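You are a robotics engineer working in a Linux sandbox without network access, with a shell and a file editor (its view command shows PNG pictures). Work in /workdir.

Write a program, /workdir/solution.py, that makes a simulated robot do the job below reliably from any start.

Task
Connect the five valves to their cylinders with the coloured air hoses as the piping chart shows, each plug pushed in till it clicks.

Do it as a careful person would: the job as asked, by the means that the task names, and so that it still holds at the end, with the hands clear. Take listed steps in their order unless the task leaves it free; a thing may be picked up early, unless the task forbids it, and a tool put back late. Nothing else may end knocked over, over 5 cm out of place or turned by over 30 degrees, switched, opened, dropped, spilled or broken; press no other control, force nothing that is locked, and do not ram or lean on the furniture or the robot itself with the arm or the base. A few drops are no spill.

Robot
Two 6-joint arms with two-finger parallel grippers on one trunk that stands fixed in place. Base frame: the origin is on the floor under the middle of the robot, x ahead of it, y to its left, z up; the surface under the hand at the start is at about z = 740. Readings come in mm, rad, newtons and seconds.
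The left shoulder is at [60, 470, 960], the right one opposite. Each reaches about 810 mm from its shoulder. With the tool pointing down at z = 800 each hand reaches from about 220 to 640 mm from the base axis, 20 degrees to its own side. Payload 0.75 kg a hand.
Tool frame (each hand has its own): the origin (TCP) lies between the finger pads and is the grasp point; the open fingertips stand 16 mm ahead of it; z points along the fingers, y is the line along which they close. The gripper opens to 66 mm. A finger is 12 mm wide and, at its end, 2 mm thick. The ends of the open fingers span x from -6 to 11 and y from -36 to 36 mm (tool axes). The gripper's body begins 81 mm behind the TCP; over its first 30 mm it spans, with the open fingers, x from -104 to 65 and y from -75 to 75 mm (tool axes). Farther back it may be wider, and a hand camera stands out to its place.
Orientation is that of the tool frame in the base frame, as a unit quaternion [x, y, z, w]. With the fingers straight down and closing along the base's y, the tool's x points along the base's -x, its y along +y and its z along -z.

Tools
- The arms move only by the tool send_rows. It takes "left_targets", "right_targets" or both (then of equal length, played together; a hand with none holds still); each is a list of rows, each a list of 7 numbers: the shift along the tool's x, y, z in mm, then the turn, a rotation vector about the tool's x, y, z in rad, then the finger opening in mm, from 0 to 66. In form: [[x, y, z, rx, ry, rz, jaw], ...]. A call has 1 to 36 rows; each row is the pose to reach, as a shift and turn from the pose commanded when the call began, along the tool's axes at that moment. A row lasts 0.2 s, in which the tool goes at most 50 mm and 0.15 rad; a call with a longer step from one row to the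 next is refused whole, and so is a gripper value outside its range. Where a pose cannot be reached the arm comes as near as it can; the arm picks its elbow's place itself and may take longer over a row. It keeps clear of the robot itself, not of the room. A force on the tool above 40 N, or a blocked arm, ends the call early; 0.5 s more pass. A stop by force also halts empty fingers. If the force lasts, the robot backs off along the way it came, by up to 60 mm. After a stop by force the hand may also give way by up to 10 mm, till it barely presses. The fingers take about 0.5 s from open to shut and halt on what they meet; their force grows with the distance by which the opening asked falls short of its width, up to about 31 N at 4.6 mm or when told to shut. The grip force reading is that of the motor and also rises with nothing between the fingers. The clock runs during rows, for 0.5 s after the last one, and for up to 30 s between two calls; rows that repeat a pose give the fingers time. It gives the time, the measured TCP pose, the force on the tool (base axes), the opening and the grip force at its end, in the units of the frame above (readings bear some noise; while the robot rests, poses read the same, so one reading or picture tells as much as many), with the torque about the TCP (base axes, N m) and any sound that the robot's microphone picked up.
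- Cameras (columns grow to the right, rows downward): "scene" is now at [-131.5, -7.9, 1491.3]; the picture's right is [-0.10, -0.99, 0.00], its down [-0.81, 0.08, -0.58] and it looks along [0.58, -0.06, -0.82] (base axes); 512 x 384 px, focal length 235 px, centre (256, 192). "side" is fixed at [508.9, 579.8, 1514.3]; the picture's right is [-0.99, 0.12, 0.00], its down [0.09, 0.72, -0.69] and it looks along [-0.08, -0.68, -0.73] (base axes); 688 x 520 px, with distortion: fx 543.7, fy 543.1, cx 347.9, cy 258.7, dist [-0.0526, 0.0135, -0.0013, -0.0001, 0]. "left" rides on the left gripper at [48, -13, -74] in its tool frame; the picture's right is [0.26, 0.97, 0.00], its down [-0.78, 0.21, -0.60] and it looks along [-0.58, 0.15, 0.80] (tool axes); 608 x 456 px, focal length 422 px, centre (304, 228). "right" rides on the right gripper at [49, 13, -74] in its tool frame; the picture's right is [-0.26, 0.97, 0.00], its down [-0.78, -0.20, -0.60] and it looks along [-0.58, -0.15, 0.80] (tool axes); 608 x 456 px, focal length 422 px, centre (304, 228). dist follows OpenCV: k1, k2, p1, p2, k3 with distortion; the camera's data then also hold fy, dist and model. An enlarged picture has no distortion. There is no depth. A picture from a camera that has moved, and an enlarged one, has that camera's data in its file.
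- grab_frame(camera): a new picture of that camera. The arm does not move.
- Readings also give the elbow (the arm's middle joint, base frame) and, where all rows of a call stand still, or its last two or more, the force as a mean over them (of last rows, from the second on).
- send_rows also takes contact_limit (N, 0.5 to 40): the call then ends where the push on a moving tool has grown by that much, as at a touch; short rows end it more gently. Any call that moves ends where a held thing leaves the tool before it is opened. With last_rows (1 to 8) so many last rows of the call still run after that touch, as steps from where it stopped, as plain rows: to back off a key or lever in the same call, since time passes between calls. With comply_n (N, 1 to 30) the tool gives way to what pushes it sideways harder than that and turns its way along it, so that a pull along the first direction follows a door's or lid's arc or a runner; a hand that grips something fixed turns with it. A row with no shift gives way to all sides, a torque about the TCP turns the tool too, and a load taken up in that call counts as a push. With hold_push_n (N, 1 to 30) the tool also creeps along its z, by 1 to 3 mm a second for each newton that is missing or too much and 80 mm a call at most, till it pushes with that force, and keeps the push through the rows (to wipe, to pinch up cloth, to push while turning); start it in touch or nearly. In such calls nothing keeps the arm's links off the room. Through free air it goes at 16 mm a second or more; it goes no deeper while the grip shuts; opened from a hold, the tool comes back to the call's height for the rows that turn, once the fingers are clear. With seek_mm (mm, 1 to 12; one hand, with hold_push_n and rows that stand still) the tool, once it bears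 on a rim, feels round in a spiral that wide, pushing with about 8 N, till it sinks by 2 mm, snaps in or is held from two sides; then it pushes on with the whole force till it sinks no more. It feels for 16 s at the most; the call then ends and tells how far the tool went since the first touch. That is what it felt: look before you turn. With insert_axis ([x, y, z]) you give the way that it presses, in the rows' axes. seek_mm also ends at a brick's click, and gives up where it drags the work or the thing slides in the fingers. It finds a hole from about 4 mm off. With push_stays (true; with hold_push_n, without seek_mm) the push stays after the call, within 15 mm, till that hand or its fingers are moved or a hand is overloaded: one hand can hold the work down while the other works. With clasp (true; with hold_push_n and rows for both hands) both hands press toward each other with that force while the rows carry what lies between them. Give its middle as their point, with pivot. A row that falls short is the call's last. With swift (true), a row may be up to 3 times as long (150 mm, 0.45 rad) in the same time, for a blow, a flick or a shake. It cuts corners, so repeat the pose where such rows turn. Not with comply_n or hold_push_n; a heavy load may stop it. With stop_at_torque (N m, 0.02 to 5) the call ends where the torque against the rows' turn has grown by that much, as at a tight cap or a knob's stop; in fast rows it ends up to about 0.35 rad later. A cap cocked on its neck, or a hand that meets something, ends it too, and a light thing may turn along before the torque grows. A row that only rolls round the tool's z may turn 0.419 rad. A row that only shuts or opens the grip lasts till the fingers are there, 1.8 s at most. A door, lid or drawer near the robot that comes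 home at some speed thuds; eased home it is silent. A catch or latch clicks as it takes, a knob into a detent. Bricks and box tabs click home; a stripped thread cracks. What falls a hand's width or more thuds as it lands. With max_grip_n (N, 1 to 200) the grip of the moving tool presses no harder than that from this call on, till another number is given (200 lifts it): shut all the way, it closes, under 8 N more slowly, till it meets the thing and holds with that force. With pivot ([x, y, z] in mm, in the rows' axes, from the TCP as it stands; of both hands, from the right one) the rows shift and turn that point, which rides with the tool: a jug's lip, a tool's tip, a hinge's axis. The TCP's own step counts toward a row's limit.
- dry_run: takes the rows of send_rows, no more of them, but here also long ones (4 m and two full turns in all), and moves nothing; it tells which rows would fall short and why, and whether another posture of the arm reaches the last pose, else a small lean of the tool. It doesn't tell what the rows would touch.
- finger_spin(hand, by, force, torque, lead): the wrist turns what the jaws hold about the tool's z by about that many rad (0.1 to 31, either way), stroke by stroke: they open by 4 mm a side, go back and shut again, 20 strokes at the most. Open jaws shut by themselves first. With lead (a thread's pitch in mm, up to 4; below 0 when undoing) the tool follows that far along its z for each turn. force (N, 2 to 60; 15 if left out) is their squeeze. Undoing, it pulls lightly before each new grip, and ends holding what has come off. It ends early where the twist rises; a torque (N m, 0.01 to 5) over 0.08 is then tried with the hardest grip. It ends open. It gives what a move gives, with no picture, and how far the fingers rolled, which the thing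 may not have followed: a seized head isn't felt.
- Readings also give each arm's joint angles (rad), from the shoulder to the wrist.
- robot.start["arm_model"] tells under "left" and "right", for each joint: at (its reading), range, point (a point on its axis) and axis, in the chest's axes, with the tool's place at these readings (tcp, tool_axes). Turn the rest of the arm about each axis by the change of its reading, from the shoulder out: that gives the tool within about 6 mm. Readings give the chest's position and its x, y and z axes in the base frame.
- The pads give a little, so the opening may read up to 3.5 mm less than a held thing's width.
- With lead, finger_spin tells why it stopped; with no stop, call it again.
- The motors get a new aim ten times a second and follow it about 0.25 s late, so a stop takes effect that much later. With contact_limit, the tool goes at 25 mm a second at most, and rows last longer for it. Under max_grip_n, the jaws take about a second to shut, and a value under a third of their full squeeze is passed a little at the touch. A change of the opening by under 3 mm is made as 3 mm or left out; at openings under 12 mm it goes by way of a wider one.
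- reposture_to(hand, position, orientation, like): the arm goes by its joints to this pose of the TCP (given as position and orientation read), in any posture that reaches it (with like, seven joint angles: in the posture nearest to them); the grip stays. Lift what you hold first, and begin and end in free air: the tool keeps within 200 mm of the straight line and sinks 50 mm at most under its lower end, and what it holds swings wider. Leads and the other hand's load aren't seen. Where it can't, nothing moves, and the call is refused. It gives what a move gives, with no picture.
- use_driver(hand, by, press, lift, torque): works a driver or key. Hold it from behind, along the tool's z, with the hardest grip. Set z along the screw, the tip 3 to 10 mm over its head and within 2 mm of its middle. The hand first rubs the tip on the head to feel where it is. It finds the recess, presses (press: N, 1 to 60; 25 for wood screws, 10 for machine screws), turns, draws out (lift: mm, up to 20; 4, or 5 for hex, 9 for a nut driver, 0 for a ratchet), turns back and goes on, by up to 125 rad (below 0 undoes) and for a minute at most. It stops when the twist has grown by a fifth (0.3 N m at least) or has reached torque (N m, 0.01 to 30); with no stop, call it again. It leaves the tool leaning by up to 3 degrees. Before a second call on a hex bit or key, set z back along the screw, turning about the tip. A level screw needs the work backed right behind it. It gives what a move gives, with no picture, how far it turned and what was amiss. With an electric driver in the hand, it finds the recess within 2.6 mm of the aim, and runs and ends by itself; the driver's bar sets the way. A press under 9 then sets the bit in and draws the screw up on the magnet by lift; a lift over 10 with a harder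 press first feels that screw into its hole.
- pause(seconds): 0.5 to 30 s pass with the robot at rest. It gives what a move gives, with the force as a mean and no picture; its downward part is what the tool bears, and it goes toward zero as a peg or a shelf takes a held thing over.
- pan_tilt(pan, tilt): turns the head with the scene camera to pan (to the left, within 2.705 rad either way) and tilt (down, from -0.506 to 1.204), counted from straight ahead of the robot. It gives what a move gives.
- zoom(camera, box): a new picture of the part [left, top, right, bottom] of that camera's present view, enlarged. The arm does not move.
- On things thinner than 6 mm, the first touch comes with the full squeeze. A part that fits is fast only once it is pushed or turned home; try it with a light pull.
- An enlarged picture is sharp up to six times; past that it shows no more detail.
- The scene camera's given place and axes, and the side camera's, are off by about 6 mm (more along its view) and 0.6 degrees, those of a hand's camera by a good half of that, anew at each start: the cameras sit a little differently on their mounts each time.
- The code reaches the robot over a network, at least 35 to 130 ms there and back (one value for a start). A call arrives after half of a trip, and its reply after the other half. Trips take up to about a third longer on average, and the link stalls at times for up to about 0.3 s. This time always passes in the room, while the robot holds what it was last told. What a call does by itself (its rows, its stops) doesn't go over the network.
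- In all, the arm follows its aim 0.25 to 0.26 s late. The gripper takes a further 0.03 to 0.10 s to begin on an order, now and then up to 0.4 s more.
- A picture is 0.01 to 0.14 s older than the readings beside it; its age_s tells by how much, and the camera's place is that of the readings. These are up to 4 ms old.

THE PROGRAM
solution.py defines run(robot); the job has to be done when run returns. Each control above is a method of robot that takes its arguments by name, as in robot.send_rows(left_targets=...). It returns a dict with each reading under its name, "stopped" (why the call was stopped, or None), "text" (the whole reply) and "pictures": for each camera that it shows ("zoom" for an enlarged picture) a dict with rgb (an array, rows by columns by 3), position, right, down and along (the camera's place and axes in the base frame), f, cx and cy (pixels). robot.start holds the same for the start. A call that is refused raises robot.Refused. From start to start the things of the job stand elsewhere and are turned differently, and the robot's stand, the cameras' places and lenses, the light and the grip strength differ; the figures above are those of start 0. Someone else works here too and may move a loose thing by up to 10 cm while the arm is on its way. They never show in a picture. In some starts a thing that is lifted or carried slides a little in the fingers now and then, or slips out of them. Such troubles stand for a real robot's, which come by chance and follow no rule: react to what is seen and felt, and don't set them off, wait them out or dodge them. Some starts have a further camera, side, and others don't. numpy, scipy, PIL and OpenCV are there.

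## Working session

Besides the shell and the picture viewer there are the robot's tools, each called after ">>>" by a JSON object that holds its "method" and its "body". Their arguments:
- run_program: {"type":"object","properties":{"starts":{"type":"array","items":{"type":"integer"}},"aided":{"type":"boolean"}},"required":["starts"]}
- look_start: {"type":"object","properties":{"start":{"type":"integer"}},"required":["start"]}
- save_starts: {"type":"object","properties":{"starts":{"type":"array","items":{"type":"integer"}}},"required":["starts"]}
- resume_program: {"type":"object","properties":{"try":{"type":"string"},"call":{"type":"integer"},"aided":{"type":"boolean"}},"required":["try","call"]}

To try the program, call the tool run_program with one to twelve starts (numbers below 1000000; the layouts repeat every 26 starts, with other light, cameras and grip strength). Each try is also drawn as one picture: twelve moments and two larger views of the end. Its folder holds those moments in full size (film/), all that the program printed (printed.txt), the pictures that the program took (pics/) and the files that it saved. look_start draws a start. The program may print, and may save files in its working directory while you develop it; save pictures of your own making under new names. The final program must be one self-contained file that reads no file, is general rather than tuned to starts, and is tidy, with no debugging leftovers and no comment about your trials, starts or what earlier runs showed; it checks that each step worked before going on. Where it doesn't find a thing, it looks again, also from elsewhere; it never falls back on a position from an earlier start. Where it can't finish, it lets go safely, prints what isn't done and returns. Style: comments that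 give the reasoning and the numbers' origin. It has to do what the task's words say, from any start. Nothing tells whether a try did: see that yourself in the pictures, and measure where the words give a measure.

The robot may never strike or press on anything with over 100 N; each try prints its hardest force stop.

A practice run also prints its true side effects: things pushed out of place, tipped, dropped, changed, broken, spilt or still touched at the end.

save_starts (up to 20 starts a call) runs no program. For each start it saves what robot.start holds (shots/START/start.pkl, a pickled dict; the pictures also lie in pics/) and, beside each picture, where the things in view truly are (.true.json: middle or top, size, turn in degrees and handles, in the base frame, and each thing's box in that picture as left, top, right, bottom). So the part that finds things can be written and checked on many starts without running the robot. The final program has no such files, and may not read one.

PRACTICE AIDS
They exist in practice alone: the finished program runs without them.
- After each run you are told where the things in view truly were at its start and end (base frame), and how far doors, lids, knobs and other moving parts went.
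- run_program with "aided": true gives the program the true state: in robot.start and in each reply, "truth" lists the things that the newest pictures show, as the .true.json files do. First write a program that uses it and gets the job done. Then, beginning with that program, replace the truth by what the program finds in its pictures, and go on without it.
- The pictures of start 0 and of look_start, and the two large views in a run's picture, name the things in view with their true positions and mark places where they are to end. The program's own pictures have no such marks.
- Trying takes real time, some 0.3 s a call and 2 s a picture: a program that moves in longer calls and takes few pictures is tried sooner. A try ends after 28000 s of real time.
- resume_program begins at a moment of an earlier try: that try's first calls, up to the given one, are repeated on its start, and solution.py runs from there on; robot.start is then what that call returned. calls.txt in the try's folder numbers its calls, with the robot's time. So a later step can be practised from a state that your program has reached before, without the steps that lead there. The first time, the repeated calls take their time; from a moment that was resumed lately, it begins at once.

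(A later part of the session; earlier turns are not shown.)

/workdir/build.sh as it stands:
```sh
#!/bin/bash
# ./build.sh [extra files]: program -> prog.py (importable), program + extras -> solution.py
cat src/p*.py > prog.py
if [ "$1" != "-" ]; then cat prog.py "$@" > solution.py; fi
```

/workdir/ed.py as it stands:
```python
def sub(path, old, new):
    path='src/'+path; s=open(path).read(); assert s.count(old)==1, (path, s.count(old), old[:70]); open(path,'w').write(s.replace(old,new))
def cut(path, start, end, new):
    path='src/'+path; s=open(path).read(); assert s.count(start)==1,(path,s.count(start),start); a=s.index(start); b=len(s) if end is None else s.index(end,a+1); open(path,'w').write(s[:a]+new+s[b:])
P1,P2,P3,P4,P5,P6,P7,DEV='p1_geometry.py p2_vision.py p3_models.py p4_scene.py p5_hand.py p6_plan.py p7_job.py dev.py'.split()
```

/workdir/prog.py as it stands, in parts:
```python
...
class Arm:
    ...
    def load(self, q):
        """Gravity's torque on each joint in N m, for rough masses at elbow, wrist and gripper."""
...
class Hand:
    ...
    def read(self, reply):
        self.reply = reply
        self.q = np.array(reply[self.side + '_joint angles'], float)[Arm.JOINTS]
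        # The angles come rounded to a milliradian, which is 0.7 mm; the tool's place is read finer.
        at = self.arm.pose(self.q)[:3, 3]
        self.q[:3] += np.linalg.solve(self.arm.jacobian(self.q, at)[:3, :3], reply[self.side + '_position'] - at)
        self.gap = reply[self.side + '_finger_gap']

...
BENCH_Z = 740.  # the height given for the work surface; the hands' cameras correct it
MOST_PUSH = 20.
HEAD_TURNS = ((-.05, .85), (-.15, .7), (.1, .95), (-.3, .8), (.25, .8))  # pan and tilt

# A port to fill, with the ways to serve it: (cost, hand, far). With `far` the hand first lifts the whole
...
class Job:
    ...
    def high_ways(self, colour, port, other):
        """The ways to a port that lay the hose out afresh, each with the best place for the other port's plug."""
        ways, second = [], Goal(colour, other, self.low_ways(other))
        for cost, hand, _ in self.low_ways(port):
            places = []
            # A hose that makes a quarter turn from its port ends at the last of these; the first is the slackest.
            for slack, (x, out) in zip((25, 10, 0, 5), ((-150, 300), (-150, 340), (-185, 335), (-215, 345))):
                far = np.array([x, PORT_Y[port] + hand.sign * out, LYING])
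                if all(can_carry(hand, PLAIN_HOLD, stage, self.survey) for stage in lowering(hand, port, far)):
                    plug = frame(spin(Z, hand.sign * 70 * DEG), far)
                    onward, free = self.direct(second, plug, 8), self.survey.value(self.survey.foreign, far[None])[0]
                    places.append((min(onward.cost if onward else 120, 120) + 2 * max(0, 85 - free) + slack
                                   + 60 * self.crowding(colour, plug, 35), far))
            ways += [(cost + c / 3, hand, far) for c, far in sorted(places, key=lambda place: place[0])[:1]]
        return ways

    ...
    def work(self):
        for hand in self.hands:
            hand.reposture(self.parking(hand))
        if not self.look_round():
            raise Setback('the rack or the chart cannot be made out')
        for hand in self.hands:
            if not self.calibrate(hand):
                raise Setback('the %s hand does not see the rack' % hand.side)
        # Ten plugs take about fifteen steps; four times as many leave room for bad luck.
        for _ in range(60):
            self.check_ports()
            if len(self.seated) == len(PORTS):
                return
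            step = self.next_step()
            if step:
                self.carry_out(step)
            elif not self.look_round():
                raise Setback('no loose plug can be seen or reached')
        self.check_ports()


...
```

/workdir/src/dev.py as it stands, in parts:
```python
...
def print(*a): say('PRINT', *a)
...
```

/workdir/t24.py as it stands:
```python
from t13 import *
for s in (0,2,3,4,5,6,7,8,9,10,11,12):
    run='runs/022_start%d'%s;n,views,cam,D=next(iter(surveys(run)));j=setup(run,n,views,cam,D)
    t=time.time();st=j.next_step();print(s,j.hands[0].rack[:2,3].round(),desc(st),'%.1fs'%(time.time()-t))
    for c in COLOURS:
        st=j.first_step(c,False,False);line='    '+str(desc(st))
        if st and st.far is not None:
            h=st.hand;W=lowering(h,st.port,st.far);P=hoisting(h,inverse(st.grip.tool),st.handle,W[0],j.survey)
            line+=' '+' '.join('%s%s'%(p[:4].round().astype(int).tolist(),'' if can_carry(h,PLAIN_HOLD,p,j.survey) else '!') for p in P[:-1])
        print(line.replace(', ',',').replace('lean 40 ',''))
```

```bash
cd /workdir && python3 - <<'EOF'
from ed import *
sub(P7,"min(onward.cost if onward else 120, 120) + 2 * max(0, 85 - free)","(2 * onward.cost if onward else 500) + 2 * max(0, 85 - free)")
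sub(P7,"for _ in range(60):","for _ in range(MOST_STEPS):")
sub(P7,"        # Ten plugs take about fifteen steps; four times as many leave room for bad luck.\n","")
sub(P7,"MOST_PUSH = 20.\n","MOST_PUSH = 20.\nMOST_STEPS = 60  # ten plugs take about fifteen steps; the rest is room for bad luck\n")
s=open('src/dev.py').read()
s+='''MOST_STEPS = 26
'''
open('src/dev.py','w').write(s)
EOF
./build.sh src/dev.py; python3 t24.py | grep -v '^    '
```

```text
0 [534. -26.] green VALVE E right cost 153 [ -57. -225.] -84 lean 40 roll 12   far [-185. -419.] 3.9s
2 [536. -41.] green VALVE E right cost 129 [ -93. -216.] -87 lean 40 roll 0   far [-185. -419.] 2.5s
3 [531. -82.] red VALVE A left cost 194 [-117.  281.] 92 lean 40 roll -12   far [-150.  384.] 1.1s
4 [480. -31.] green VALVE E right cost 135 [-125. -280.] -89 lean 40 roll 0   far [-185. -419.] 4.6s
5 [528. -83.] black VALVE D right cost 209 [-256. -325.] -90 lean 40 roll -12   far [-185. -377.] 0.9s
6 [538. -82.] red LANE 1 left cost 52 [-88. 293.] 103 lean 0 roll 0 back  -> [-115.  333.] 103 1.6s
7 [540. -21.] yellow LANE 2 left cost 39 [-45. 298.] 89 lean 20 roll 0 back  -> [-115.  298.] 89 1.9s
8 [486. -35.] black VALVE D right cost 149 [ -82. -367.] -72 lean 40 roll 0   far [-185. -377.] 3.1s
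9 [528. -33.] green LANE 4 right cost 59 [-142. -258.] -101 lean 40 roll 0    2.6s
10 [532. -25.] yellow VALVE C left cost 147 [-34. 315.] 87 lean 0 roll 0 back  -> [-115.  315.] 87 2.0s
11 [533. -35.] green VALVE E right cost 172 [-133. -313.] -86 lean 40 roll 0   far [-185. -419.] 3.9s
12 [480. -83.] green VALVE E right cost 130 [ -54. -109.] -95 lean 0 roll -18 back  -> [-193. -109.] -95 1.7s
```

>>> {"method": "run_program", "body": {"starts": [0,2,3,4,5,8,10,11]}}

```text
start 0: the program ran to its end; ended at 913 s after 562 calls; force stops 0; side effects: none; picture: runs/025_start0/film.png
truly, at the start (base frame, mm): red air hose middle [429.0, -146.0, 745.0]; red hose plug middle [398.0, 78.0, 748.0], turned -173.0 degrees; red hose plug middle [460.0, -370.0, 748.0], turned -173.0 degrees; blue air hose middle [310.0, 13.0, 745.0]; blue hose plug middle [325.0, 239.0, 748.0], turned -5.0 degrees; blue hose plug middle [298.0, -213.0, 748.0], turned 176.0 degrees; yellow air hose middle [503.0, -91.0, 745.0]; yellow hose plug middle [508.0, 136.0, 748.0], turned 179.0 degrees; yellow hose plug middle [498.0, -317.0, 748.0], turned 178.0 degrees; black air hose middle [366.0, -151.0, 745.0]; black hose plug middle [327.0, 72.0, 748.0], turned -173.0 degrees; black hose plug middle [408.0, -373.0, 748.0], turned -171.0 degrees; green air hose middle [472.0, -29.0, 745.0]; green hose plug middle [460.0, 197.0, 748.0], turned -178.0 degrees; green hose plug middle [482.0, -255.0, 748.0], turned -178.0 degrees
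truly, at the end (base frame, mm): red air hose middle [429.0, -146.0, 745.0]; red hose plug middle [397.0, 78.0, 748.0], turned 9.0 degrees; red hose plug middle [460.0, -370.0, 748.0], turned -173.0 degrees; blue air hose middle [316.0, 23.0, 745.0]; blue hose plug middle [308.0, 249.0, 748.0], turned 9.0 degrees; blue hose plug middle [298.0, -202.0, 748.0], turned 171.0 degrees; yellow air hose middle [384.0, 41.0, 747.0]; yellow hose plug middle [330.0, 259.0, 747.0], turned 8.0 degrees; yellow hose plug middle [474.0, -167.0, 747.0], turned -149.0 degrees; black air hose middle [427.0, -194.0, 769.0]; black hose plug middle [531.0, -325.0, 780.0], turned 88.0 degrees; black hose plug middle [531.0, -72.0, 780.0], turned 100.0 degrees; green air hose middle [416.0, -183.0, 761.0]; green hose plug middle [531.0, -114.0, 779.0], turned -86.0 degrees; green hose plug middle [531.0, -260.0, 780.0], turned -91.0 degrees; red tape gun middle [459.0, 427.0, 769.0], turned 5.0 degrees
seated 4 steps 26 cpu 150 real 958

start 2: the program ran to its end; ended at 988 s after 620 calls; force stops 1, the hardest at 40 N; side effects: none; picture: runs/025_start2/film.png
truly, at the start (base frame, mm): red air hose middle [424.0, 34.0, 746.0]; red hose plug middle [473.0, 255.0, 748.0], turned 174.0 degrees; red hose plug middle [372.0, -186.0, 747.0], turned -16.0 degrees; blue air hose middle [306.0, -5.0, 745.0]; blue hose plug middle [314.0, 221.0, 748.0], turned -2.0 degrees; blue hose plug middle [298.0, -231.0, 748.0], turned 178.0 degrees; yellow air hose middle [473.0, -128.0, 745.0]; yellow hose plug middle [473.0, 98.0, 748.0], turned 180.0 degrees; yellow hose plug middle [475.0, -355.0, 748.0], turned 180.0 degrees; black air hose middle [336.0, -93.0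, 745.0]; black hose plug middle [349.0, 133.0, 748.0], turned 176.0 degrees; black hose plug middle [323.0, -319.0, 748.0], turned 176.0 degrees; green air hose middle [413.0, -23.0, 746.0]; green hose plug middle [352.0, 195.0, 747.0], turned -158.0 degrees; green hose plug middle [448.0, -246.0, 747.0], turned 4.0 degrees
truly, at the end (base frame, mm): red air hose middle [416.0, 129.0, 764.0]; red hose plug middle [531.0, 54.0, 780.0], turned 92.0 degrees; red hose plug middle [531.0, 205.0, 780.0], turned -88.0 degrees; blue air hose middle [315.0, -5.0, 745.0]; blue hose plug middle [350.0, 218.0, 747.0], turned 168.0 degrees; blue hose plug middle [301.0, -231.0, 747.0], turned -2.0 degrees; yellow air hose middle [406.0, 23.0, 745.0]; yellow hose plug middle [388.0, 250.0, 747.0], turned -173.0 degrees; yellow hose plug middle [428.0, -202.0, 747.0], turned 7.0 degrees; black air hose middle [427.0, -194.0, 767.0]; black hose plug middle [531.0, -325.0, 780.0], turned 86.0 degrees; black hose plug middle [531.0, -72.0, 780.0], turned -113.0 degrees; green air hose middle [416.0, -182.0, 760.0]; green hose plug middle [531.0, -114.0, 780.0], turned 87.0 degrees; green hose plug middle [531.0, -260.0, 780.0], turned 93.0 degrees; red tape gun middle [458.0, 431.0, 769.0], turned 1.0 degrees
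seated 6 steps 26 cpu 112 real 1025

start 3: the program ran to its end; ended at 803 s after 518 calls; force stops 4, the hardest at 57 N; side effects: none; picture: runs/025_start3/film.png
truly, at the start (base frame, mm): red air hose middle [419.0, -26.0, 745.0]; red hose plug middle [423.0, 201.0, 748.0], turned 177.0 degrees; red hose plug middle [415.0, -252.0, 748.0], turned -57.0 degrees; blue air hose middle [322.0, -205.0, 745.0]; blue hose plug middle [304.0, 21.0, 748.0], turned 5.0 degrees; blue hose plug middle [341.0, -431.0, 748.0], turned -176.0 degrees; yellow air hose middle [493.0, 5.0, 745.0]; yellow hose plug middle [507.0, 231.0, 748.0], turned 174.0 degrees; yellow hose plug middle [481.0, -222.0, 748.0], turned 176.0 degrees; black air hose middle [394.0, -125.0, 746.0]; black hose plug middle [343.0, 95.0, 747.0], turned -166.0 degrees; black hose plug middle [449.0, -345.0, 748.0], turned 7.0 degrees; green air hose middle [464.0, -158.0, 750.0]; green hose plug middle [544.0, 45.0, 793.0], turned 29.0 degrees; green hose plug middle [400.0, -374.0, 747.0], turned 167.0 degrees
truly, at the end (base frame, mm): red air hose middle [354.0, 27.0, 745.0]; red hose plug middle [314.0, 251.0, 747.0], turned 10.0 degrees; red hose plug middle [392.0, -196.0, 747.0], turned -170.0 degrees; blue air hose middle [324.0, -205.0, 745.0]; blue hose plug middle [304.0, 21.0, 748.0], turned 5.0 degrees; blue hose plug middle [340.0, -431.0, 748.0], turned -178.0 degrees; yellow air hose middle [450.0, -170.0, 747.0]; yellow hose plug middle [490.0, 53.0, 747.0], turned 172.0 degrees; yellow hose plug middle [405.0, -391.0, 748.0], turned -29.0 degrees; black air hose middle [391.0, -252.0, 751.0]; black hose plug middle [391.0, -49.0, 747.0], turned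 165.0 degrees; black hose plug middle [531.0, -375.0, 780.0], turned 91.0 degrees; green air hose middle [420.0, -263.0, 764.0]; green hose plug middle [528.0, -310.0, 780.0], turned -88.0 degrees; green hose plug middle [530.0, -164.0, 780.0], turned -90.0 degrees; red tape gun middle [459.0, 377.0, 769.0], turned 5.0 degrees
seated 3 steps 26 cpu 112 real 843

start 4: the program ran to its end; ended at 1191 s after 786 calls; force stops 0; side effects: none; picture: runs/025_start4/film.png
truly, at the start (base frame, mm): red air hose middle [431.0, -139.0, 745.0]; red hose plug middle [451.0, 86.0, 748.0], turned 2.0 degrees; red hose plug middle [404.0, -363.0, 748.0], turned -10.0 degrees; blue air hose middle [261.0, -84.0, 745.0]; blue hose plug middle [258.0, 143.0, 748.0], turned 1.0 degrees; blue hose plug middle [263.0, -310.0, 748.0], turned -180.0 degrees; yellow air hose middle [388.0, -5.0, 745.0]; yellow hose plug middle [376.0, 221.0, 748.0], turned -175.0 degrees; yellow hose plug middle [377.0, -231.0, 748.0], turned 168.0 degrees; black air hose middle [302.0, -82.0, 745.0]; black hose plug middle [300.0, 144.0, 748.0], turned -180.0 degrees; black hose plug middle [304.0, -309.0, 748.0], turned -180.0 degrees; green air hose middle [357.0, -84.0, 745.0]; green hose plug middle [347.0, 143.0, 748.0], turned -178.0 degrees; green hose plug middle [366.0, -310.0, 748.0], turned -178.0 degrees; red tape gun middle [409.0, 427.0, 769.0], turned 5.0 degrees
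truly, at the end (base frame, mm): red air hose middle [393.0, 21.0, 754.0]; red hose plug middle [379.0, 246.0, 749.0], turned -171.0 degrees; red hose plug middle [405.0, -204.0, 747.0], turned 1.0 degrees; blue air hose middle [260.0, -84.0, 745.0]; blue hose plug middle [256.0, 142.0, 747.0], turned 1.0 degrees; blue hose plug middle [258.0, -311.0, 747.0], turned 179.0 degrees; yellow air hose middle [368.0, 63.0, 763.0]; yellow hose plug middle [481.0, 135.0, 780.0], turned 87.0 degrees; yellow hose plug middle [481.0, -30.0, 780.0], turned 94.0 degrees; black air hose middle [377.0, -195.0, 767.0]; black hose plug middle [480.0, -325.0, 780.0], turned 90.0 degrees; black hose plug middle [481.0, -72.0, 780.0], turned 92.0 degrees; green air hose middle [368.0, -170.0, 761.0]; green hose plug middle [481.0, -260.0, 780.0], turned 88.0 degrees; green hose plug middle [481.0, -114.0, 780.0], turned 99.0 degrees; red tape gun middle [409.0, 427.0, 769.0], turned 5.0 degrees
seated 6 steps 26 cpu 139 real 1218

start 5: the program ran to its end; ended at 890 s after 598 calls; force stops 0; side effects: none; picture: runs/025_start5/film.png
truly, at the start (base frame, mm): red air hose middle [425.0, -186.0, 745.0]; red hose plug middle [427.0, 41.0, 748.0], turned 2.0 degrees; red hose plug middle [423.0, -412.0, 748.0], turned 179.0 degrees; blue air hose middle [341.0, -33.0, 745.0]; blue hose plug middle [352.0, 192.0, 747.0], turned 180.0 degrees; blue hose plug middle [285.0, -246.0, 748.0], turned -38.0 degrees; yellow air hose middle [462.0, -147.0, 745.0]; yellow hose plug middle [465.0, 80.0, 748.0], turned 179.0 degrees; yellow hose plug middle [459.0, -373.0, 748.0], turned 179.0 degrees; black air hose middle [345.0, -194.0, 747.0]; black hose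 plug middle [504.0, -59.0, 747.0], turned 115.0 degrees; black hose plug middle [284.0, -400.0, 747.0], turned -1.0 degrees; green air hose middle [409.0, -91.0, 745.0]; green hose plug middle [419.0, 135.0, 748.0], turned 177.0 degrees; green hose plug middle [400.0, -318.0, 748.0], turned 176.0 degrees
truly, at the end (base frame, mm): red air hose middle [316.0, 16.0, 740.0]; red hose plug middle [168.0, 41.0, 601.0], turned 28.0 degrees; red hose plug middle [530.0, 4.0, 780.0], turned -90.0 degrees; blue air hose middle [421.0, -139.0, 761.0]; blue hose plug middle [530.0, -245.0, 780.0], turned 88.0 degrees; blue hose plug middle [531.0, -38.0, 780.0], turned 91.0 degrees; yellow air hose middle [334.0, -11.0, 747.0]; yellow hose plug middle [531.0, -80.0, 780.0], turned 89.0 degrees; yellow hose plug middle [177.0, 11.0, 628.0], turned -165.0 degrees; black air hose middle [430.0, -244.0, 761.0]; black hose plug middle [531.0, -122.0, 780.0], turned 89.0 degrees; black hose plug middle [531.0, -375.0, 780.0], turned 88.0 degrees; green air hose middle [416.0, -230.0, 763.0]; green hose plug middle [531.0, -164.0, 780.0], turned 88.0 degrees; green hose plug middle [531.0, -310.0, 780.0], turned 89.0 degrees; red tape gun middle [459.0, 377.0, 769.0], turned 5.0 degrees
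Traceback (most recent call last):
  File "solution.py", line 1974, in run
    job.work()
    ~~~~~~~~^^
  File "solution.py", line 1837, in work
    raise Setback('no loose plug can be seen or reached')
<run_path>.Setback: no loose plug can be seen or reached

seated 8 steps 17 cpu 124 real 1030

start 8: the program ran to its end; ended at 1039 s after 682 calls; force stops 0; side effects: none; picture: runs/025_start8/film.png
truly, at the start (base frame, mm): red air hose middle [419.0, -170.0, 745.0]; red hose plug middle [373.0, 52.0, 748.0], turned -169.0 degrees; red hose plug middle [465.0, -392.0, 748.0], turned -169.0 degrees; blue air hose middle [255.0, -90.0, 745.0]; blue hose plug middle [256.0, 137.0, 748.0], turned 0.0 degrees; blue hose plug middle [254.0, -316.0, 748.0], turned 179.0 degrees; yellow air hose middle [464.0, -43.0, 745.0]; yellow hose plug middle [465.0, 184.0, 748.0], turned 179.0 degrees; yellow hose plug middle [463.0, -269.0, 748.0], turned 179.0 degrees; black air hose middle [346.0, -178.0, 747.0]; black hose plug middle [280.0, 39.0, 747.0], turned 15.0 degrees; black hose plug middle [408.0, -396.0, 747.0], turned -164.0 degrees; green air hose middle [356.0, -94.0, 745.0]; green hose plug middle [324.0, 127.0, 748.0], turned -161.0 degrees; green hose plug middle [317.0, -312.0, 748.0], turned -20.0 degrees; red tape gun middle [408.0, 427.0, 769.0], turned 5.0 degrees
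truly, at the end (base frame, mm): red air hose middle [375.0, -45.0, 745.0]; red hose plug middle [321.0, 175.0, 747.0], turned -168.0 degrees; red hose plug middle [438.0, -262.0, 747.0], turned 17.0 degrees; blue air hose middle [249.0, -90.0, 745.0]; blue hose plug middle [252.0, 137.0, 747.0], turned -3.0 degrees; blue hose plug middle [251.0, -317.0, 747.0], turned -177.0 degrees; yellow air hose middle [321.0, 13.0, 755.0]; yellow hose plug middle [264.0, 199.0, 747.0], turned -179.0 degrees; yellow hose plug middle [481.0, -30.0, 780.0], turned 79.0 degrees; black air hose middle [384.0, -179.0, 771.0]; black hose plug middle [482.0, -324.0, 780.0], turned -81.0 degrees; black hose plug middle [481.0, -72.0, 780.0], turned -94.0 degrees; green air hose middle [377.0, -153.0, 774.0]; green hose plug middle [481.0, -260.0, 780.0], turned 89.0 degrees; green hose plug middle [481.0, -113.0, 780.0], turned 89.0 degrees; red tape gun middle [408.0, 427.0, 769.0], turned 5.0 degrees
seated 5 steps 26 cpu 157 real 1096

start 10: the program ran to its end; ended at 1240 s after 847 calls; force stops 6, the hardest at 40 N; side effects: none; picture: runs/025_start10/film.png
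truly, at the start (base frame, mm): red air hose middle [425.0, -57.0, 745.0]; red hose plug middle [421.0, 169.0, 748.0], turned -180.0 degrees; red hose plug middle [430.0, -284.0, 748.0], turned -179.0 degrees; blue air hose middle [321.0, 34.0, 745.0]; blue hose plug middle [337.0, 260.0, 748.0], turned -4.0 degrees; blue hose plug middle [304.0, -192.0, 748.0], turned 175.0 degrees; yellow air hose middle [506.0, 61.0, 745.0]; yellow hose plug middle [507.0, 287.0, 748.0], turned 179.0 degrees; yellow hose plug middle [505.0, -166.0, 748.0], turned 179.0 degrees; black air hose middle [340.0, -190.0, 745.0]; black hose plug middle [342.0, 37.0, 748.0], turned 179.0 degrees; black hose plug middle [338.0, -416.0, 748.0], turned 179.0 degrees; green air hose middle [376.0, -101.0, 745.0]; green hose plug middle [366.0, 125.0, 748.0], turned -178.0 degrees; green hose plug middle [385.0, -327.0, 748.0], turned -178.0 degrees
truly, at the end (base frame, mm): red air hose middle [374.0, 137.0, 755.0]; red hose plug middle [531.0, 205.0, 780.0], turned 87.0 degrees; red hose plug middle [394.0, -36.0, 748.0], turned 30.0 degrees; blue air hose middle [318.0, 1.0, 739.0]; blue hose plug middle [531.0, 12.0, 780.0], turned -92.0 degrees; blue hose plug middle [173.0, -13.0, 600.0], turned 164.0 degrees; yellow air hose middle [419.0, 41.0, 763.0]; yellow hose plug middle [531.0, -30.0, 780.0], turned -90.0 degrees; yellow hose plug middle [531.0, 135.0, 780.0], turned -91.0 degrees; black air hose middle [316.0, -191.0, 745.0]; black hose plug middle [316.0, 36.0, 747.0], turned -1.0 degrees; black hose plug middle [337.0, -416.0, 747.0], turned -169.0 degrees; green air hose middle [418.0, -175.0, 761.0]; green hose plug middle [531.0, -260.0, 780.0], turned 64.0 degrees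; green hose plug middle [531.0, -113.0, 780.0], turned -92.0 degrees; red tape gun middle [459.0, 427.0, 769.0], turned 5.0 degrees
seated 6 steps 26 cpu 146 real 1331

start 11: the program ran to its end; ended at 928 s after 532 calls; force stops 0; side effects: none; picture: runs/025_start11/film.png
truly, at the start (base frame, mm): red air hose middle [440.0, -194.0, 745.0]; red hose plug middle [415.0, 31.0, 748.0], turned 6.0 degrees; red hose plug middle [478.0, -417.0, 748.0], turned -168.0 degrees; blue air hose middle [295.0, -136.0, 745.0]; blue hose plug middle [301.0, 90.0, 748.0], turned -1.0 degrees; blue hose plug middle [289.0, -363.0, 748.0], turned 178.0 degrees; yellow air hose middle [471.0, -128.0, 746.0]; yellow hose plug middle [498.0, 97.0, 747.0], turned 175.0 degrees; yellow hose plug middle [429.0, -350.0, 748.0], turned -23.0 degrees; black air hose middle [325.0, -5.0, 745.0]; black hose plug middle [328.0, 221.0, 748.0], turned 179.0 degrees; black hose plug middle [323.0, -232.0, 748.0], turned 179.0 degrees; green air hose middle [387.0, -117.0, 745.0]; green hose plug middle [363.0, 108.0, 748.0], turned -177.0 degrees; green hose plug middle [408.0, -343.0, 748.0], turned -177.0 degrees
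truly, at the end (base frame, mm): red air hose middle [400.0, -34.0, 745.0]; red hose plug middle [371.0, 190.0, 748.0], turned 6.0 degrees; red hose plug middle [435.0, -258.0, 748.0], turned -171.0 degrees; blue air hose middle [295.0, -136.0, 745.0]; blue hose plug middle [301.0, 90.0, 748.0], turned -1.0 degrees; blue hose plug middle [289.0, -363.0, 748.0], turned 178.0 degrees; yellow air hose middle [360.0, -88.0, 745.0]; yellow hose plug middle [359.0, 135.0, 747.0], turned 172.0 degrees; yellow hose plug middle [406.0, -309.0, 747.0], turned 16.0 degrees; black air hose middle [334.0, -5.0, 745.0]; black hose plug middle [331.0, 221.0, 747.0], turned 179.0 degrees; black hose plug middle [368.0, -228.0, 747.0], turned 15.0 degrees; green air hose middle [416.0, -182.0, 766.0]; green hose plug middle [531.0, -260.0, 780.0], turned 89.0 degrees; green hose plug middle [531.0, -114.0, 780.0], turned 94.0 degrees; red tape gun middle [458.0, 427.0, 769.0], turned 5.0 degrees
seated 2 steps 26 cpu 184 real 971
```

```bash
cd /workdir && cat > sum.sh <<'EOF'
#!/bin/bash
# one line per step
python3 - "$@" <<'PY'
import sys,re
for run in sys.argv[1:]:
    print('==',run);cur=''
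    for l in open(run+'/dev.txt'):
        m=re.match(r'\[(\d+) \d+s\] +(.*)',l)
        if not m: continue
        n,t=m.groups();t=re.sub(r'(-?\d+)\.\d*',r'\1',t) if 'crowd' not in t else t;t=re.sub(r' +',' ',t).replace('[ ','[').replace(' ]',']')
        if t.startswith('TAKE'):
            if cur: print(cur)
            t=re.sub(r'(-?\d+)\.\d*([ \]])',r'\1\2',t.split('crowd')[0])+'cr'+t.split('crowd')[1]
            cur=n+' '+re.sub(r' pitch \S+| -3[01]\]',lambda m:']' if ']' in m.group() else '',t[5:]).replace('VALVE ','').replace('LANE ','L').replace('lean ','l').replace('roll ','r').replace('yaw ','').replace('left','L').replace('right','R').replace('cost ','c')
        elif t.startswith('LAY'): cur+=' '+re.sub(r' pitch \S+| -3\d\]',lambda m:']' if ']' in m.group() else '',t).replace('yaw ','')
        elif t.startswith('PLUG'): cur+=' PLUG'+(' far'+t.split('far')[1].replace(' -31','') if 'None' not in t else '')
        elif t.startswith('push'): cur+=' +' if 'True' in t else ' x'
        elif t.startswith('PRINT'): cur+=' !'+t.split(': ',1)[-1][:45]
        elif t.startswith('STOPPED'): cur+=' STOP'
        elif t.startswith('SEATED'): cur+=' OK'
        elif 'heard' in t and 'snap' not in t: cur+=' <'+t[:30]+'>'
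    print(cur)
PY
EOF
chmod +x sum.sh; ./sum.sh runs/025_start0 runs/025_start2 runs/025_start11 | cut -c1-170
```

```text
== runs/025_start0
31 R green E [-57 -225] -84 l40 r12 cr 0.49 c156 !something is in the way of a finger
46 R green E [-57 -225] -84 l0 r18 cr 0.45 c-121 LAY [-193 -265] -84
64 R green E [-202 -264] -96 l40 r0 cr 0.00 c-150 !something is in the way of a finger
79 R green E [-202 -264] -96 l40 r0 cr 0.00 c-45 !something is in the way of a finger
94 R green E [-202 -264] -95 l20 r0 cr 0.00 c4 LAY [-193 -384] -95
112 R green L4 [-195 -384] -95 l40 r0 cr 0.00 c-31 PLUG + OK
153 R green E [-103 83] 57 l40 r12 cr 0.00 c2 PLUG + OK
193 R black D [-131 -346] -78 l40 r0 cr 0.00 c181 PLUG far [-185 -377] + OK
241 R black LIFT [-205 -371] -82 l40 r0 cr 0.00 c-135 PLUG + OK
282 L yellow C [-32 164] 88 l0 r36 back cr 0.00 c185 LAY [-115 244] 88
302 L yellow C [-115 245] 90 l40 r0 cr 0.00 c-154 !something is in the way of a finger
319 L yellow C [-115 245] 90 l20 r0 cr 0.00 c-111 !something is in the way of a finger
335 L yellow C [-114 244] 89 l40 r0 cr 0.00 c-52 !something is in the way of a finger
351 L yellow L2 [-114 244] 89 l20 r0 cr 0.00 c2 LAY [-115 284] 89
369 L yellow L2 [-116 286] 89 l40 r0 cr 0.00 c-92 !something is in the way of a finger
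386 L yellow L2 [-116 286] 89 l20 r0 cr 0.00 c-41 LAY [-193 326] 89
404 L yellow C [-198 330] 103 l40 r0 cr 0.00 c-15 !something is in the way of a finger
419 L yellow L2 [-198 330] 103 l40 r0 cr 0.00 c53 !something is in the way of a finger
434 L yellow C [-199 330] 104 l20 r0 cr 0.00 c114 LAY [-115 250] 79
452 L yellow L2 [-121 209] 81 l0 r0 BARE cr 0.00 c119 LAY [-219 249] 81
470 R yellow C [-73 -127] -60 l40 r0 cr 0.00 c197 !something is in the way of a finger
486 L yellow L2 [-215 287] 100 l20 r0 cr 1.00 c239 !something is in the way of a finger
501 L yellow C [-208 288] 96 l40 r0 cr 0.37 c200 !something is in the way of a finger
516 R blue B [-240 -173] -96 l40 r0 cr 0.00 c266 !something is in the way of a finger
532 R blue B [-240 -173] -96 l20 r0 cr 0.00 c16 !something is in the way of a finger
547 R blue B [-240 -173] -96 l40 r0 cr 0.00 c20 !something is in the way of a finger
== runs/025_start2
31 R green E [-92 -216] -85 l40 r0 cr 0.00 c129 !something is in the way of a finger
46 R green E [-92 -216] -86 l20 r0 cr 0.00 c-123 LAY [-141 -256] -86
64 R green E [-145 -258] -87 l40 r0 cr 0.00 c-141 !something is in the way of a finger
79 R green E [-145 -258] -87 l40 r0 cr 0.00 c-36 !something is in the way of a finger
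94 R green E [-145 -258] -87 l20 r0 cr 0.00 c14 LAY [-141 -378] -87
112 R green L4 [-143 -383] -86 l40 r0 cr 0.00 c-35 PLUG + OK
152 R green E [-171 103] 81 l40 r0 cr 0.00 c-4 PLUG + OK
193 L red A [-67 284] 76 l40 r0 cr 0.00 c167 !something is in the way of a finger
209 L red A [-66 283] 75 l40 r0 cr 0.00 c-85 !something is in the way of a finger
225 L red A [-65 283] 75 l40 r-12 cr 0.00 c-78 PLUG far [-150 384] + OK
274 L red L1 [-194 403] 76 l40 r12 cr 0.00 c-126 PLUG + OK
315 R black D [-216 -292] -90 l40 r0 cr 0.00 c213 !something is in the way of a finger
330 R black D [-216 -292] -90 l20 r0 cr 0.00 c-39 LAY [-167 -332] -90
348 R black D [-165 -334] -90 l40 r0 cr 0.00 c-117 !something is in the way of a finger
363 R black D [-165 -334] -90 l20 r0 cr 0.00 c-15 LAY [-219 -414] -90
381 R black D [-220 -418] -90 l40 r0 cr 0.00 c13 PLUG far [-185 -377] + OK
429 R black LIFT [-204 -375] -85 l40 r0 cr 0.00 c-137 STOP !stopped in row 1 (right hand): the force on t
445 R black LIFT [-205 -375] -83 l20 r0 cr 0.00 c-86 LAY [-167 -335] -83
463 R black LIFT [-167 -341] -64 l40 r0 cr 0.00 c-81 PLUG + OK
505 L yellow C [-68 127] 94 l0 r-18 cr 0.00 c216 LAY [-115 167] 69
523 L yellow C [-122 170] 82 l40 r-24 cr 0.00 c-90 !something is in the way of a finger
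539 L yellow C [-120 170] 87 l20 r0 cr 0.00 c-74 !something is in the way of a finger
554 L yellow L2 [-123 131] 79 l0 r0 BARE cr 0.00 c21 LAY [-167 131] 79
572 L yellow L2 [-176 87] 81 l0 r0 BARE cr 0.00 c61 LAY [-167 167] 81
590 L yellow C [-150 248] 93 l40 r0 cr 0.54 c19 !something is in the way of a finger
605 L yellow L2 [-153 277] 99 l40 r0 cr 0.00 c-54 !something is in the way of a finger
== runs/025_start11
31 R green E [-133 -313] -86 l40 r0 cr 0.06 c163 !something is in the way of a finger
46 R green E [-176 137] 97 l40 r0 cr 0.00 c-98 !something is in the way of a finger
63 R green E [-132 -312] -85 l20 r0 cr 0.05 c-92 LAY [-141 -392] -85
81 R green E [-147 -395] -89 l40 r0 cr 0.00 c-92 PLUG far [-185 -419] + OK
129 R green L4 [-202 -411] -81 l40 r0 cr 0.00 c-142 PLUG x + OK
186 R yellow C [-110 -320] -107 l40 r12 cr 0.00 c59 !something is in the way of a finger
201 R yellow C [-110 -320] -107 l0 r0 cr 0.00 c-221 LAY [-167 -320] -107
219 R yellow C [-168 -318] -113 l40 r0 cr 0.00 c-73 !something is in the way of a finger
234 L yellow C [-39 112] 80 l0 r-18 cr 0.00 c-1 LAY [-115 192] 80
254 L yellow L2 [-116 193] 78 l40 r-12 cr 0.00 c-34 !something is in the way of a finger
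269 L yellow L2 [-115 192] 82 l20 r0 cr 0.00 c1 !something is in the way of a finger
284 L yellow L2 [-115 192] 82 l40 r-12 cr 0.00 c32 !something is in the way of a finger
299 R yellow C [-155 -255] -93 l40 r0 cr 0.00 c73 !something is in the way of a finger
315 L yellow L2 [-115 192] 81 l20 r0 cr 0.00 c110 LAY [-167 272] 81
333 L yellow C [-168 275] 85 l40 r0 cr 0.00 c78 !something is in the way of a finger
348 L yellow L2 [-168 275] 85 l40 r0 cr 0.00 c140 !something is in the way of a finger
365 L yellow C [-168 275] 85 l20 r0 cr 0.00 c211 LAY [-167 155] 60
383 L yellow L2 [-172 162] 81 l40 r-12 cr 0.00 c162 !something is in the way of a finger
400 L red A [-125 60] 97 l0 r0 cr 0.00 c213 !something is in the way of a finger
415 R red A [-119 18] 89 l15 r0 BARE cr 0.00 c-50 LAY [-167 58] 89
433 L red A [-171 99] 95 l0 r0 cr 0.00 c-61 LAY [-167 219] 95
451 L red A [-168 220] 97 l40 r0 cr 0.00 c-59 !something is in the way of a finger
468 L red L1 [-168 220] 97 l20 r0 cr 0.00 c-3 !something is in the way of a finger
483 L red L1 [-168 220] 97 l40 r0 cr 0.00 c18 !something is in the way of a finger
498 L red L1 [-168 220] 97 l20 r0 cr 0.00 c57 !something is in the way of a finger
514 L red A [-168 220] 97 l40 r0 cr 0.00 c101 !something is in the way of a finger
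```

```bash
cd /workdir && cat > t26.py <<'EOF'
import pickle,numpy as np,re,sys
np.set_printoptions(precision=1,suppress=True,linewidth=200)
for run in sys.argv[1:]:
    D=pickle.load(open(run+'/log.pkl','rb'));M=[l for l in D['log'] if l['kind']=='move']
    T=[(int(m.group(1)),m.group(2)) for m in re.finditer(r'\[(\d+) \d+s\] TAKE (.*)',open(run+'/dev.txt').read())]
    for n,t in T[:14]:
        ms=[m for m in M if n<m['n']<=n+12][:9]
        print(n,t[:12],re.search(r'lean \S+ roll \S+',t).group(),' '.join('%.1f/%.0f/%.0f'%(m['pose'][2,3]+39.3,m['gap'],m['F'][2]) for m in ms[2:]))
EOF
python3 t26.py runs/025_start2 runs/022_start2 runs/025_start11
```

```text
31 right green  lean 40 roll 0 29.2/27/-4 28.5/27/-2 28.5/19/0 28.6/19/1 28.7/19/0 28.9/27/-2 74.0/27/-6
46 right green  lean 20 roll 0 30.4/27/3 24.4/27/4 18.5/27/4 17.6/26/10 17.7/13/7 56.0/13/-6 51.7/13/3
64 right green  lean 40 roll 0 29.0/27/-5 28.6/27/-1 28.7/19/-1 28.4/19/1 28.1/19/-2 27.9/27/-0 72.4/27/-6
79 right green  lean 40 roll 0 29.6/27/-6 29.4/27/-0 29.3/19/-1 28.9/19/1 28.9/19/-2 29.0/27/-2 74.0/27/-5
94 right green  lean 20 roll 0 31.0/27/3 22.2/27/3 19.6/27/2 18.6/27/3 18.3/13/6 59.1/13/-5 49.8/13/3
112 right green  lean 40 roll 0 27.9/27/3 25.2/27/4 19.6/27/4 17.8/26/13 17.9/13/11 59.5/13/-6 52.1/13/4
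152 right green  lean 40 roll 0 29.5/27/4 23.2/27/4 18.5/27/5 17.2/27/8 16.9/13/6 56.7/13/-7
193 left red VAL lean 40 roll 0 29.5/27/-4 27.7/27/-2 26.3/27/2 26.3/19/2 23.4/19/1 22.9/19/-2 22.9/27/-0
209 left red VAL lean 40 roll 0 20.9/27/-6 25.9/27/-2 28.1/27/3 27.9/19/3 26.7/19/4 26.9/19/-2 27.2/27/-2
225 left red VAL lean 40 roll -12 31.0/27/3 26.4/27/3 20.3/27/4 20.3/28/9 19.6/14/5 59.8/14/-6 161.5/14/-3
274 left red LAN lean 40 roll 12 33.5/28/3 28.1/28/2 21.9/28/3 21.1/27/12 19.8/13/8 65.3/13/-7 49.1/13/2
315 right black  lean 40 roll 0 28.0/27/-3 27.3/27/3 27.2/19/2 25.2/19/4 25.2/19/1 25.2/27/1 68.4/27/-7
330 right black  lean 20 roll 0 30.4/27/2 23.0/27/4 19.4/27/3 18.3/28/14 18.2/14/17 59.9/14/-5 47.5/14/2
348 right black  lean 40 roll 0 28.8/27/-4 27.6/27/2 27.4/19/1 26.9/19/1 26.8/19/-0 26.8/27/0 71.1/27/-5
31 right yellow lean 40 roll 12 32.1/27/-2 31.2/27/1 24.0/27/2 21.0/27/8 19.9/14/6 59.0/14/-6 55.8/14/3
72 left yellow  lean 40 roll 0 33.7/27/4 29.6/27/3 21.1/27/2 18.9/27/5 18.8/14/4 59.6/14/-6 56.4/14/3
113 left red LAN lean 40 roll 0 29.1/27/3 23.7/27/3 18.3/27/4 17.8/26/6 17.6/13/6 57.0/13/-5 52.6/13/4
153 left red VAL lean 40 roll 12 27.3/27/3 23.2/27/4 22.4/27/1 18.2/27/5 17.4/14/8 56.1/14/-7
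212 right green  lean 40 roll 0 26.7/27/-2 26.4/27/-1 25.4/27/2 18.2/27/4 18.0/13/8 57.9/13/-5 58.5/13/2
253 right green  lean 40 roll -12 31.9/27/4 24.5/27/4 20.3/27/5 20.2/27/5 19.9/13/4 59.6/13/-6
277 right green  lean 40 roll -12 28.4/27/5 25.8/27/5 20.9/27/6 20.3/27/15 19.6/14/8 56.9/14/-7 58.3/14/3
318 right black  lean 40 roll 0 28.4/27/3 24.5/27/3 18.1/27/4 18.0/27/16 18.1/13/16 61.8/13/-7 48.7/13/3
358 right black  lean 40 roll 0 29.7/27/4 22.8/27/4 20.1/27/4 17.8/28/9 17.8/13/12 56.8/13/-6
401 right blue L lean 40 roll 0 30.0/27/-5 29.4/27/1 23.4/27/3 18.6/27/5 18.2/14/7 60.8/14/-6 52.2/14/3
442 right blue V lean 40 roll 0 39.1/27/2 31.1/27/2 27.3/27/3 19.3/27/3 17.5/27/8 17.3/14/7 56.2/14/-5
31 right green  lean 40 roll 0 30.6/27/-2 27.9/27/3 27.0/19/2 24.4/19/3 23.6/19/2 23.4/27/2 63.7/27/-6
46 right green  lean 40 roll 0 38.2/27/-2 34.4/27/3 28.4/27/2 27.3/19/2 26.4/19/3 31.6/19/2 31.9/27/1
63 right green  lean 20 roll 0 28.4/27/2 20.7/27/3 18.9/27/2 17.4/26/10 17.5/14/8 57.6/14/-5 48.2/14/4
81 right green  lean 40 roll 0 28.5/27/3 25.1/27/4 18.7/27/3 17.3/26/9 17.0/14/8 59.2/14/-6 158.4/14/-6
129 right green  lean 40 roll 0 28.9/27/4 22.4/27/3 18.0/27/4 17.2/26/14 17.3/13/12 60.6/13/-7 49.7/13/3
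186 right yellow lean 40 roll 12 32.4/27/-5 31.7/27/-0 31.8/19/0 31.8/19/2 31.7/19/-3 30.8/27/-2 74.1/27/-5
201 right yellow lean 0 roll 0 29.1/27/4 22.2/27/3 19.2/27/4 14.5/27/6 14.6/13/6 56.4/13/-7 46.6/13/4
219 right yellow lean 40 roll 0 28.6/27/-6 27.8/27/0 27.9/19/1 27.8/19/1 27.7/19/-1 27.5/27/-1 71.4/27/-6
234 left yellow  lean 0 roll -18 37.9/27/-2 28.6/27/4 25.6/27/3 19.8/27/4 19.7/27/6 19.2/14/3 55.6/14/-4
254 left yellow  lean 40 roll -12 32.8/27/-6 32.4/27/-1 32.0/19/-2 31.7/19/-1 29.6/19/-3 29.6/27/2 72.5/27/-5
269 left yellow  lean 20 roll 0 29.3/27/-5 29.3/27/-2 29.2/19/-2 28.4/19/-1 28.5/19/-2 28.4/27/0 74.5/27/-5
284 left yellow  lean 40 roll -12 31.4/27/-5 31.3/27/-1 31.4/19/0 32.3/19/1 32.4/19/-3 32.0/27/0 77.7/27/-6
299 right yellow lean 40 roll 0 29.1/27/-6 26.7/27/-4 25.5/27/2 25.2/19/3 23.0/19/3 22.8/19/-1 22.8/27/-1
315 left yellow  lean 20 roll 0 26.9/27/2 22.6/27/2 19.9/27/2 18.4/27/5 18.1/13/5 53.8/13/-6 50.4/13/2
```

```bash
cd /workdir && ./sum.sh runs/025_start3 runs/025_start4 runs/025_start5 runs/025_start8 runs/025_start10 | grep -v 'in the way of a finger' | cut -c1-170
```

```text
== runs/025_start3
78 L red A [-115 239] 83 l0 r0 BARE cr 0.00 c30 LAY [-167 319] 83
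111 L red L1 [-167 360] 88 l20 r0 cr 0.00 c28 LAY [-115 320] 88
144 L red A [-117 319] 90 l20 r0 cr 0.00 c43 LAY [-219 319] 90
192 R black D [-92 -266] -78 l20 r0 cr 0.00 c-120 LAY [-115 -346] -78
210 R black LIFT [-116 -348] -86 l40 r0 cr 0.00 c-204 PLUG + OK
299 R green E [-140 -293] -101 l20 r0 cr 0.00 c-160 LAY [-141 -373] -101
317 R green E [-148 -376] -102 l40 r0 cr 0.00 c-199 PLUG far [-185 -419] + OK
364 R green L4 [-212 -411] -86 l40 r0 cr 0.00 c-134 PLUG + OK
419 R black D [-182 -65] 82 l0 r0 BARE cr 0.00 c134 !it is not where it was
490 R yellow C [-147 -202] -106 l20 r0 cr 0.10 c49 LAY [-141 -322] -106 STOP STOP STOP
510 R yellow C [-135 -311] -109 l40 r0 cr 0.00 c-16 STOP !stopped in row 14 (right hand): the force on 
== runs/025_start4
31 R green E [-124 -279] -86 l40 r0 cr 0.00 c135 PLUG far [-185 -419] + OK
79 R green L4 [-198 -413] -80 l40 r0 cr 0.00 c-143 PLUG + OK
136 L yellow C [-114 248] 97 l20 r0 cr 0.00 c-104 LAY [-167 288] 97
184 L yellow L2 [-169 289] 99 l20 r0 cr 0.00 c-4 LAY [-167 329] 99
262 L yellow C [-105 -143] -80 l40 r12 cr 0.00 c110 PLUG far [-185 335] !the plug does not show in the fingers LAY [-120 0] -35
291 L yellow C [-101 -13] -35 l40 r0 cr 0.00 c164 PLUG far [-150 340] + OK
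338 L yellow L2 [-163 341] 75 l20 r0 cr 0.00 c12 LAY [-141 221] 75
356 L yellow L2 [-175 345] 81 l40 r0 cr 0.00 c105 PLUG x x x x + OK
469 R black D [-181 -280] -87 l40 r0 cr 0.00 c188 PLUG far [-185 -377] + OK
517 R black LIFT [-200 -372] -79 l40 r-12 cr 0.00 c-131 PLUG x x x x + OK
639 L red A [-36 115] 87 l0 r-18 cr 0.00 c192 LAY [-115 235] 87
706 L red L1 [-119 235] 101 l20 r0 cr 0.00 c17 LAY [-115 275] 101
== runs/025_start5
46 R black D [-30 23] 22 l40 r0 cr 0.00 c-75 PLUG far [-185 -377] x + OK
111 R black LIFT [-213 -361] -83 l40 r0 cr 0.00 c-123 PLUG + OK
167 R blue B [-194 -152] -95 l20 r0 cr 0.00 c-68 LAY [-193 -232] -95
215 R blue L3 [-196 -237] -96 l20 r0 cr 0.00 c42 LAY [-193 -277] -96
233 R blue B [-195 -278] -97 l40 r0 cr 0.00 c-13 PLUG far [-185 -293] + OK
282 R blue L3 [-202 -287] -79 l40 r0 cr 0.00 c-142 PLUG x + OK
340 R green E [-122 213] 88 l40 r-12 cr 0.00 c215 PLUG far [-185 -419] + OK
387 R green L4 [-205 -413] -83 l40 r0 cr 0.00 c-135 PLUG + OK
429 R yellow C [-77 158] 92 l40 r-12 cr 0.00 c222 PLUG far [-185 -335] + OK
475 R yellow L2 [-206 -326] -83 l20 r0 cr 0.00 c-40 LAY [-219 -86] -83
524 R red A [-120 -332] -90 l40 r0 cr 0.00 c-29 PLUG x + OK
== runs/025_start8
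31 R black D [-81 -365] -72 l40 r0 cr 0.00 c152 PLUG far [-185 -377] + OK
80 R black LIFT [-206 -370] -81 l40 r-12 cr 0.00 c-121 PLUG + OK
136 R green E [-163 -284] -106 l20 r0 cr 0.00 c-113 LAY [-167 -364] -106
154 R green E [-167 -363] -106 l40 r0 cr 0.00 c-155 PLUG far [-185 -419] + OK
203 R green L4 [-205 -412] -82 l40 r-12 cr 0.00 c-131 PLUG x x x + OK
299 L yellow C [-25 213] 88 l0 r36 back cr 0.00 c170 LAY [-115 213] 88
379 L yellow L2 [-105 171] 94 l0 r0 BARE cr 0.00 c-16 LAY [-167 171] 94
412 L yellow L2 [-175 213] 97 l20 r0 cr 0.00 c-142 LAY [-115 293] 97
490 L yellow L2 [-110 253] 94 l0 r0 BARE cr 0.00 c162 LAY [-193 173] 94
523 R yellow C [-30 -200] -63 l40 r24 cr 0.00 c62 PLUG x x + OK
616 L red A [-113 82] 101 l0 r0 cr 0.00 c171 LAY [-167 202] 101
== runs/025_start10
31 L yellow C [-35 315] 90 l0 r0 back cr 0.00 c145 LAY [-115 315] 90
64 L yellow L2 [-122 315] 100 l20 r0 cr 0.00 c30 LAY [-167 355] 100
82 L yellow C [-169 354] 104 l40 r0 cr 0.00 c-138 PLUG far [-150 340] x x + OK
166 L yellow L2 [-176 342] 85 l40 r0 cr 0.00 c-154 PLUG x + OK
240 R green E [-154 -297] -88 l20 r0 cr 0.00 c-84 LAY [-115 -337] -88
273 R green E [-121 -340] -88 l40 r0 cr 0.00 c-53 PLUG far [-150 -424] x + OK
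338 R green L4 [-169 -418] -77 l40 r0 cr 0.00 c-154 PLUG x STOP STOP STOP STOP STOP STOP !the plug does not go in LAY [-168 -415] -77
511 R green L4 [-171 -417] -78 l20 r0 cr 0.00 c-101 LAY [-115 -377] -78
529 R green L4 [-115 -384] -58 l40 r0 cr 0.00 c-164 PLUG + OK
584 L red A [-115 198] 92 l20 r0 cr 0.15 c-88 LAY [-167 238] 92
649 L red L1 [-167 239] 96 l20 r0 cr 0.00 c55 LAY [-115 279] 96
714 R red A [-118 -169] -89 l0 r0 cr 0.00 c107 LAY [-115 -49] -89
732 L red L1 [-115 400] 91 l40 r0 cr 0.00 c28 PLUG + OK
772 L red A [-154 -61] -70 l15 r0 BARE cr 0.00 c180 LAY [-115 99] -70
790 L red A [-127 17] -36 l20 r0 cr 1.00 c228 LAY [-193 -62] -36 !something holds the hand back LAY [-126 14] -39
809 L blue B [-208 290] 83 l40 r0 cr 0.00 c366 PLUG + OK
```

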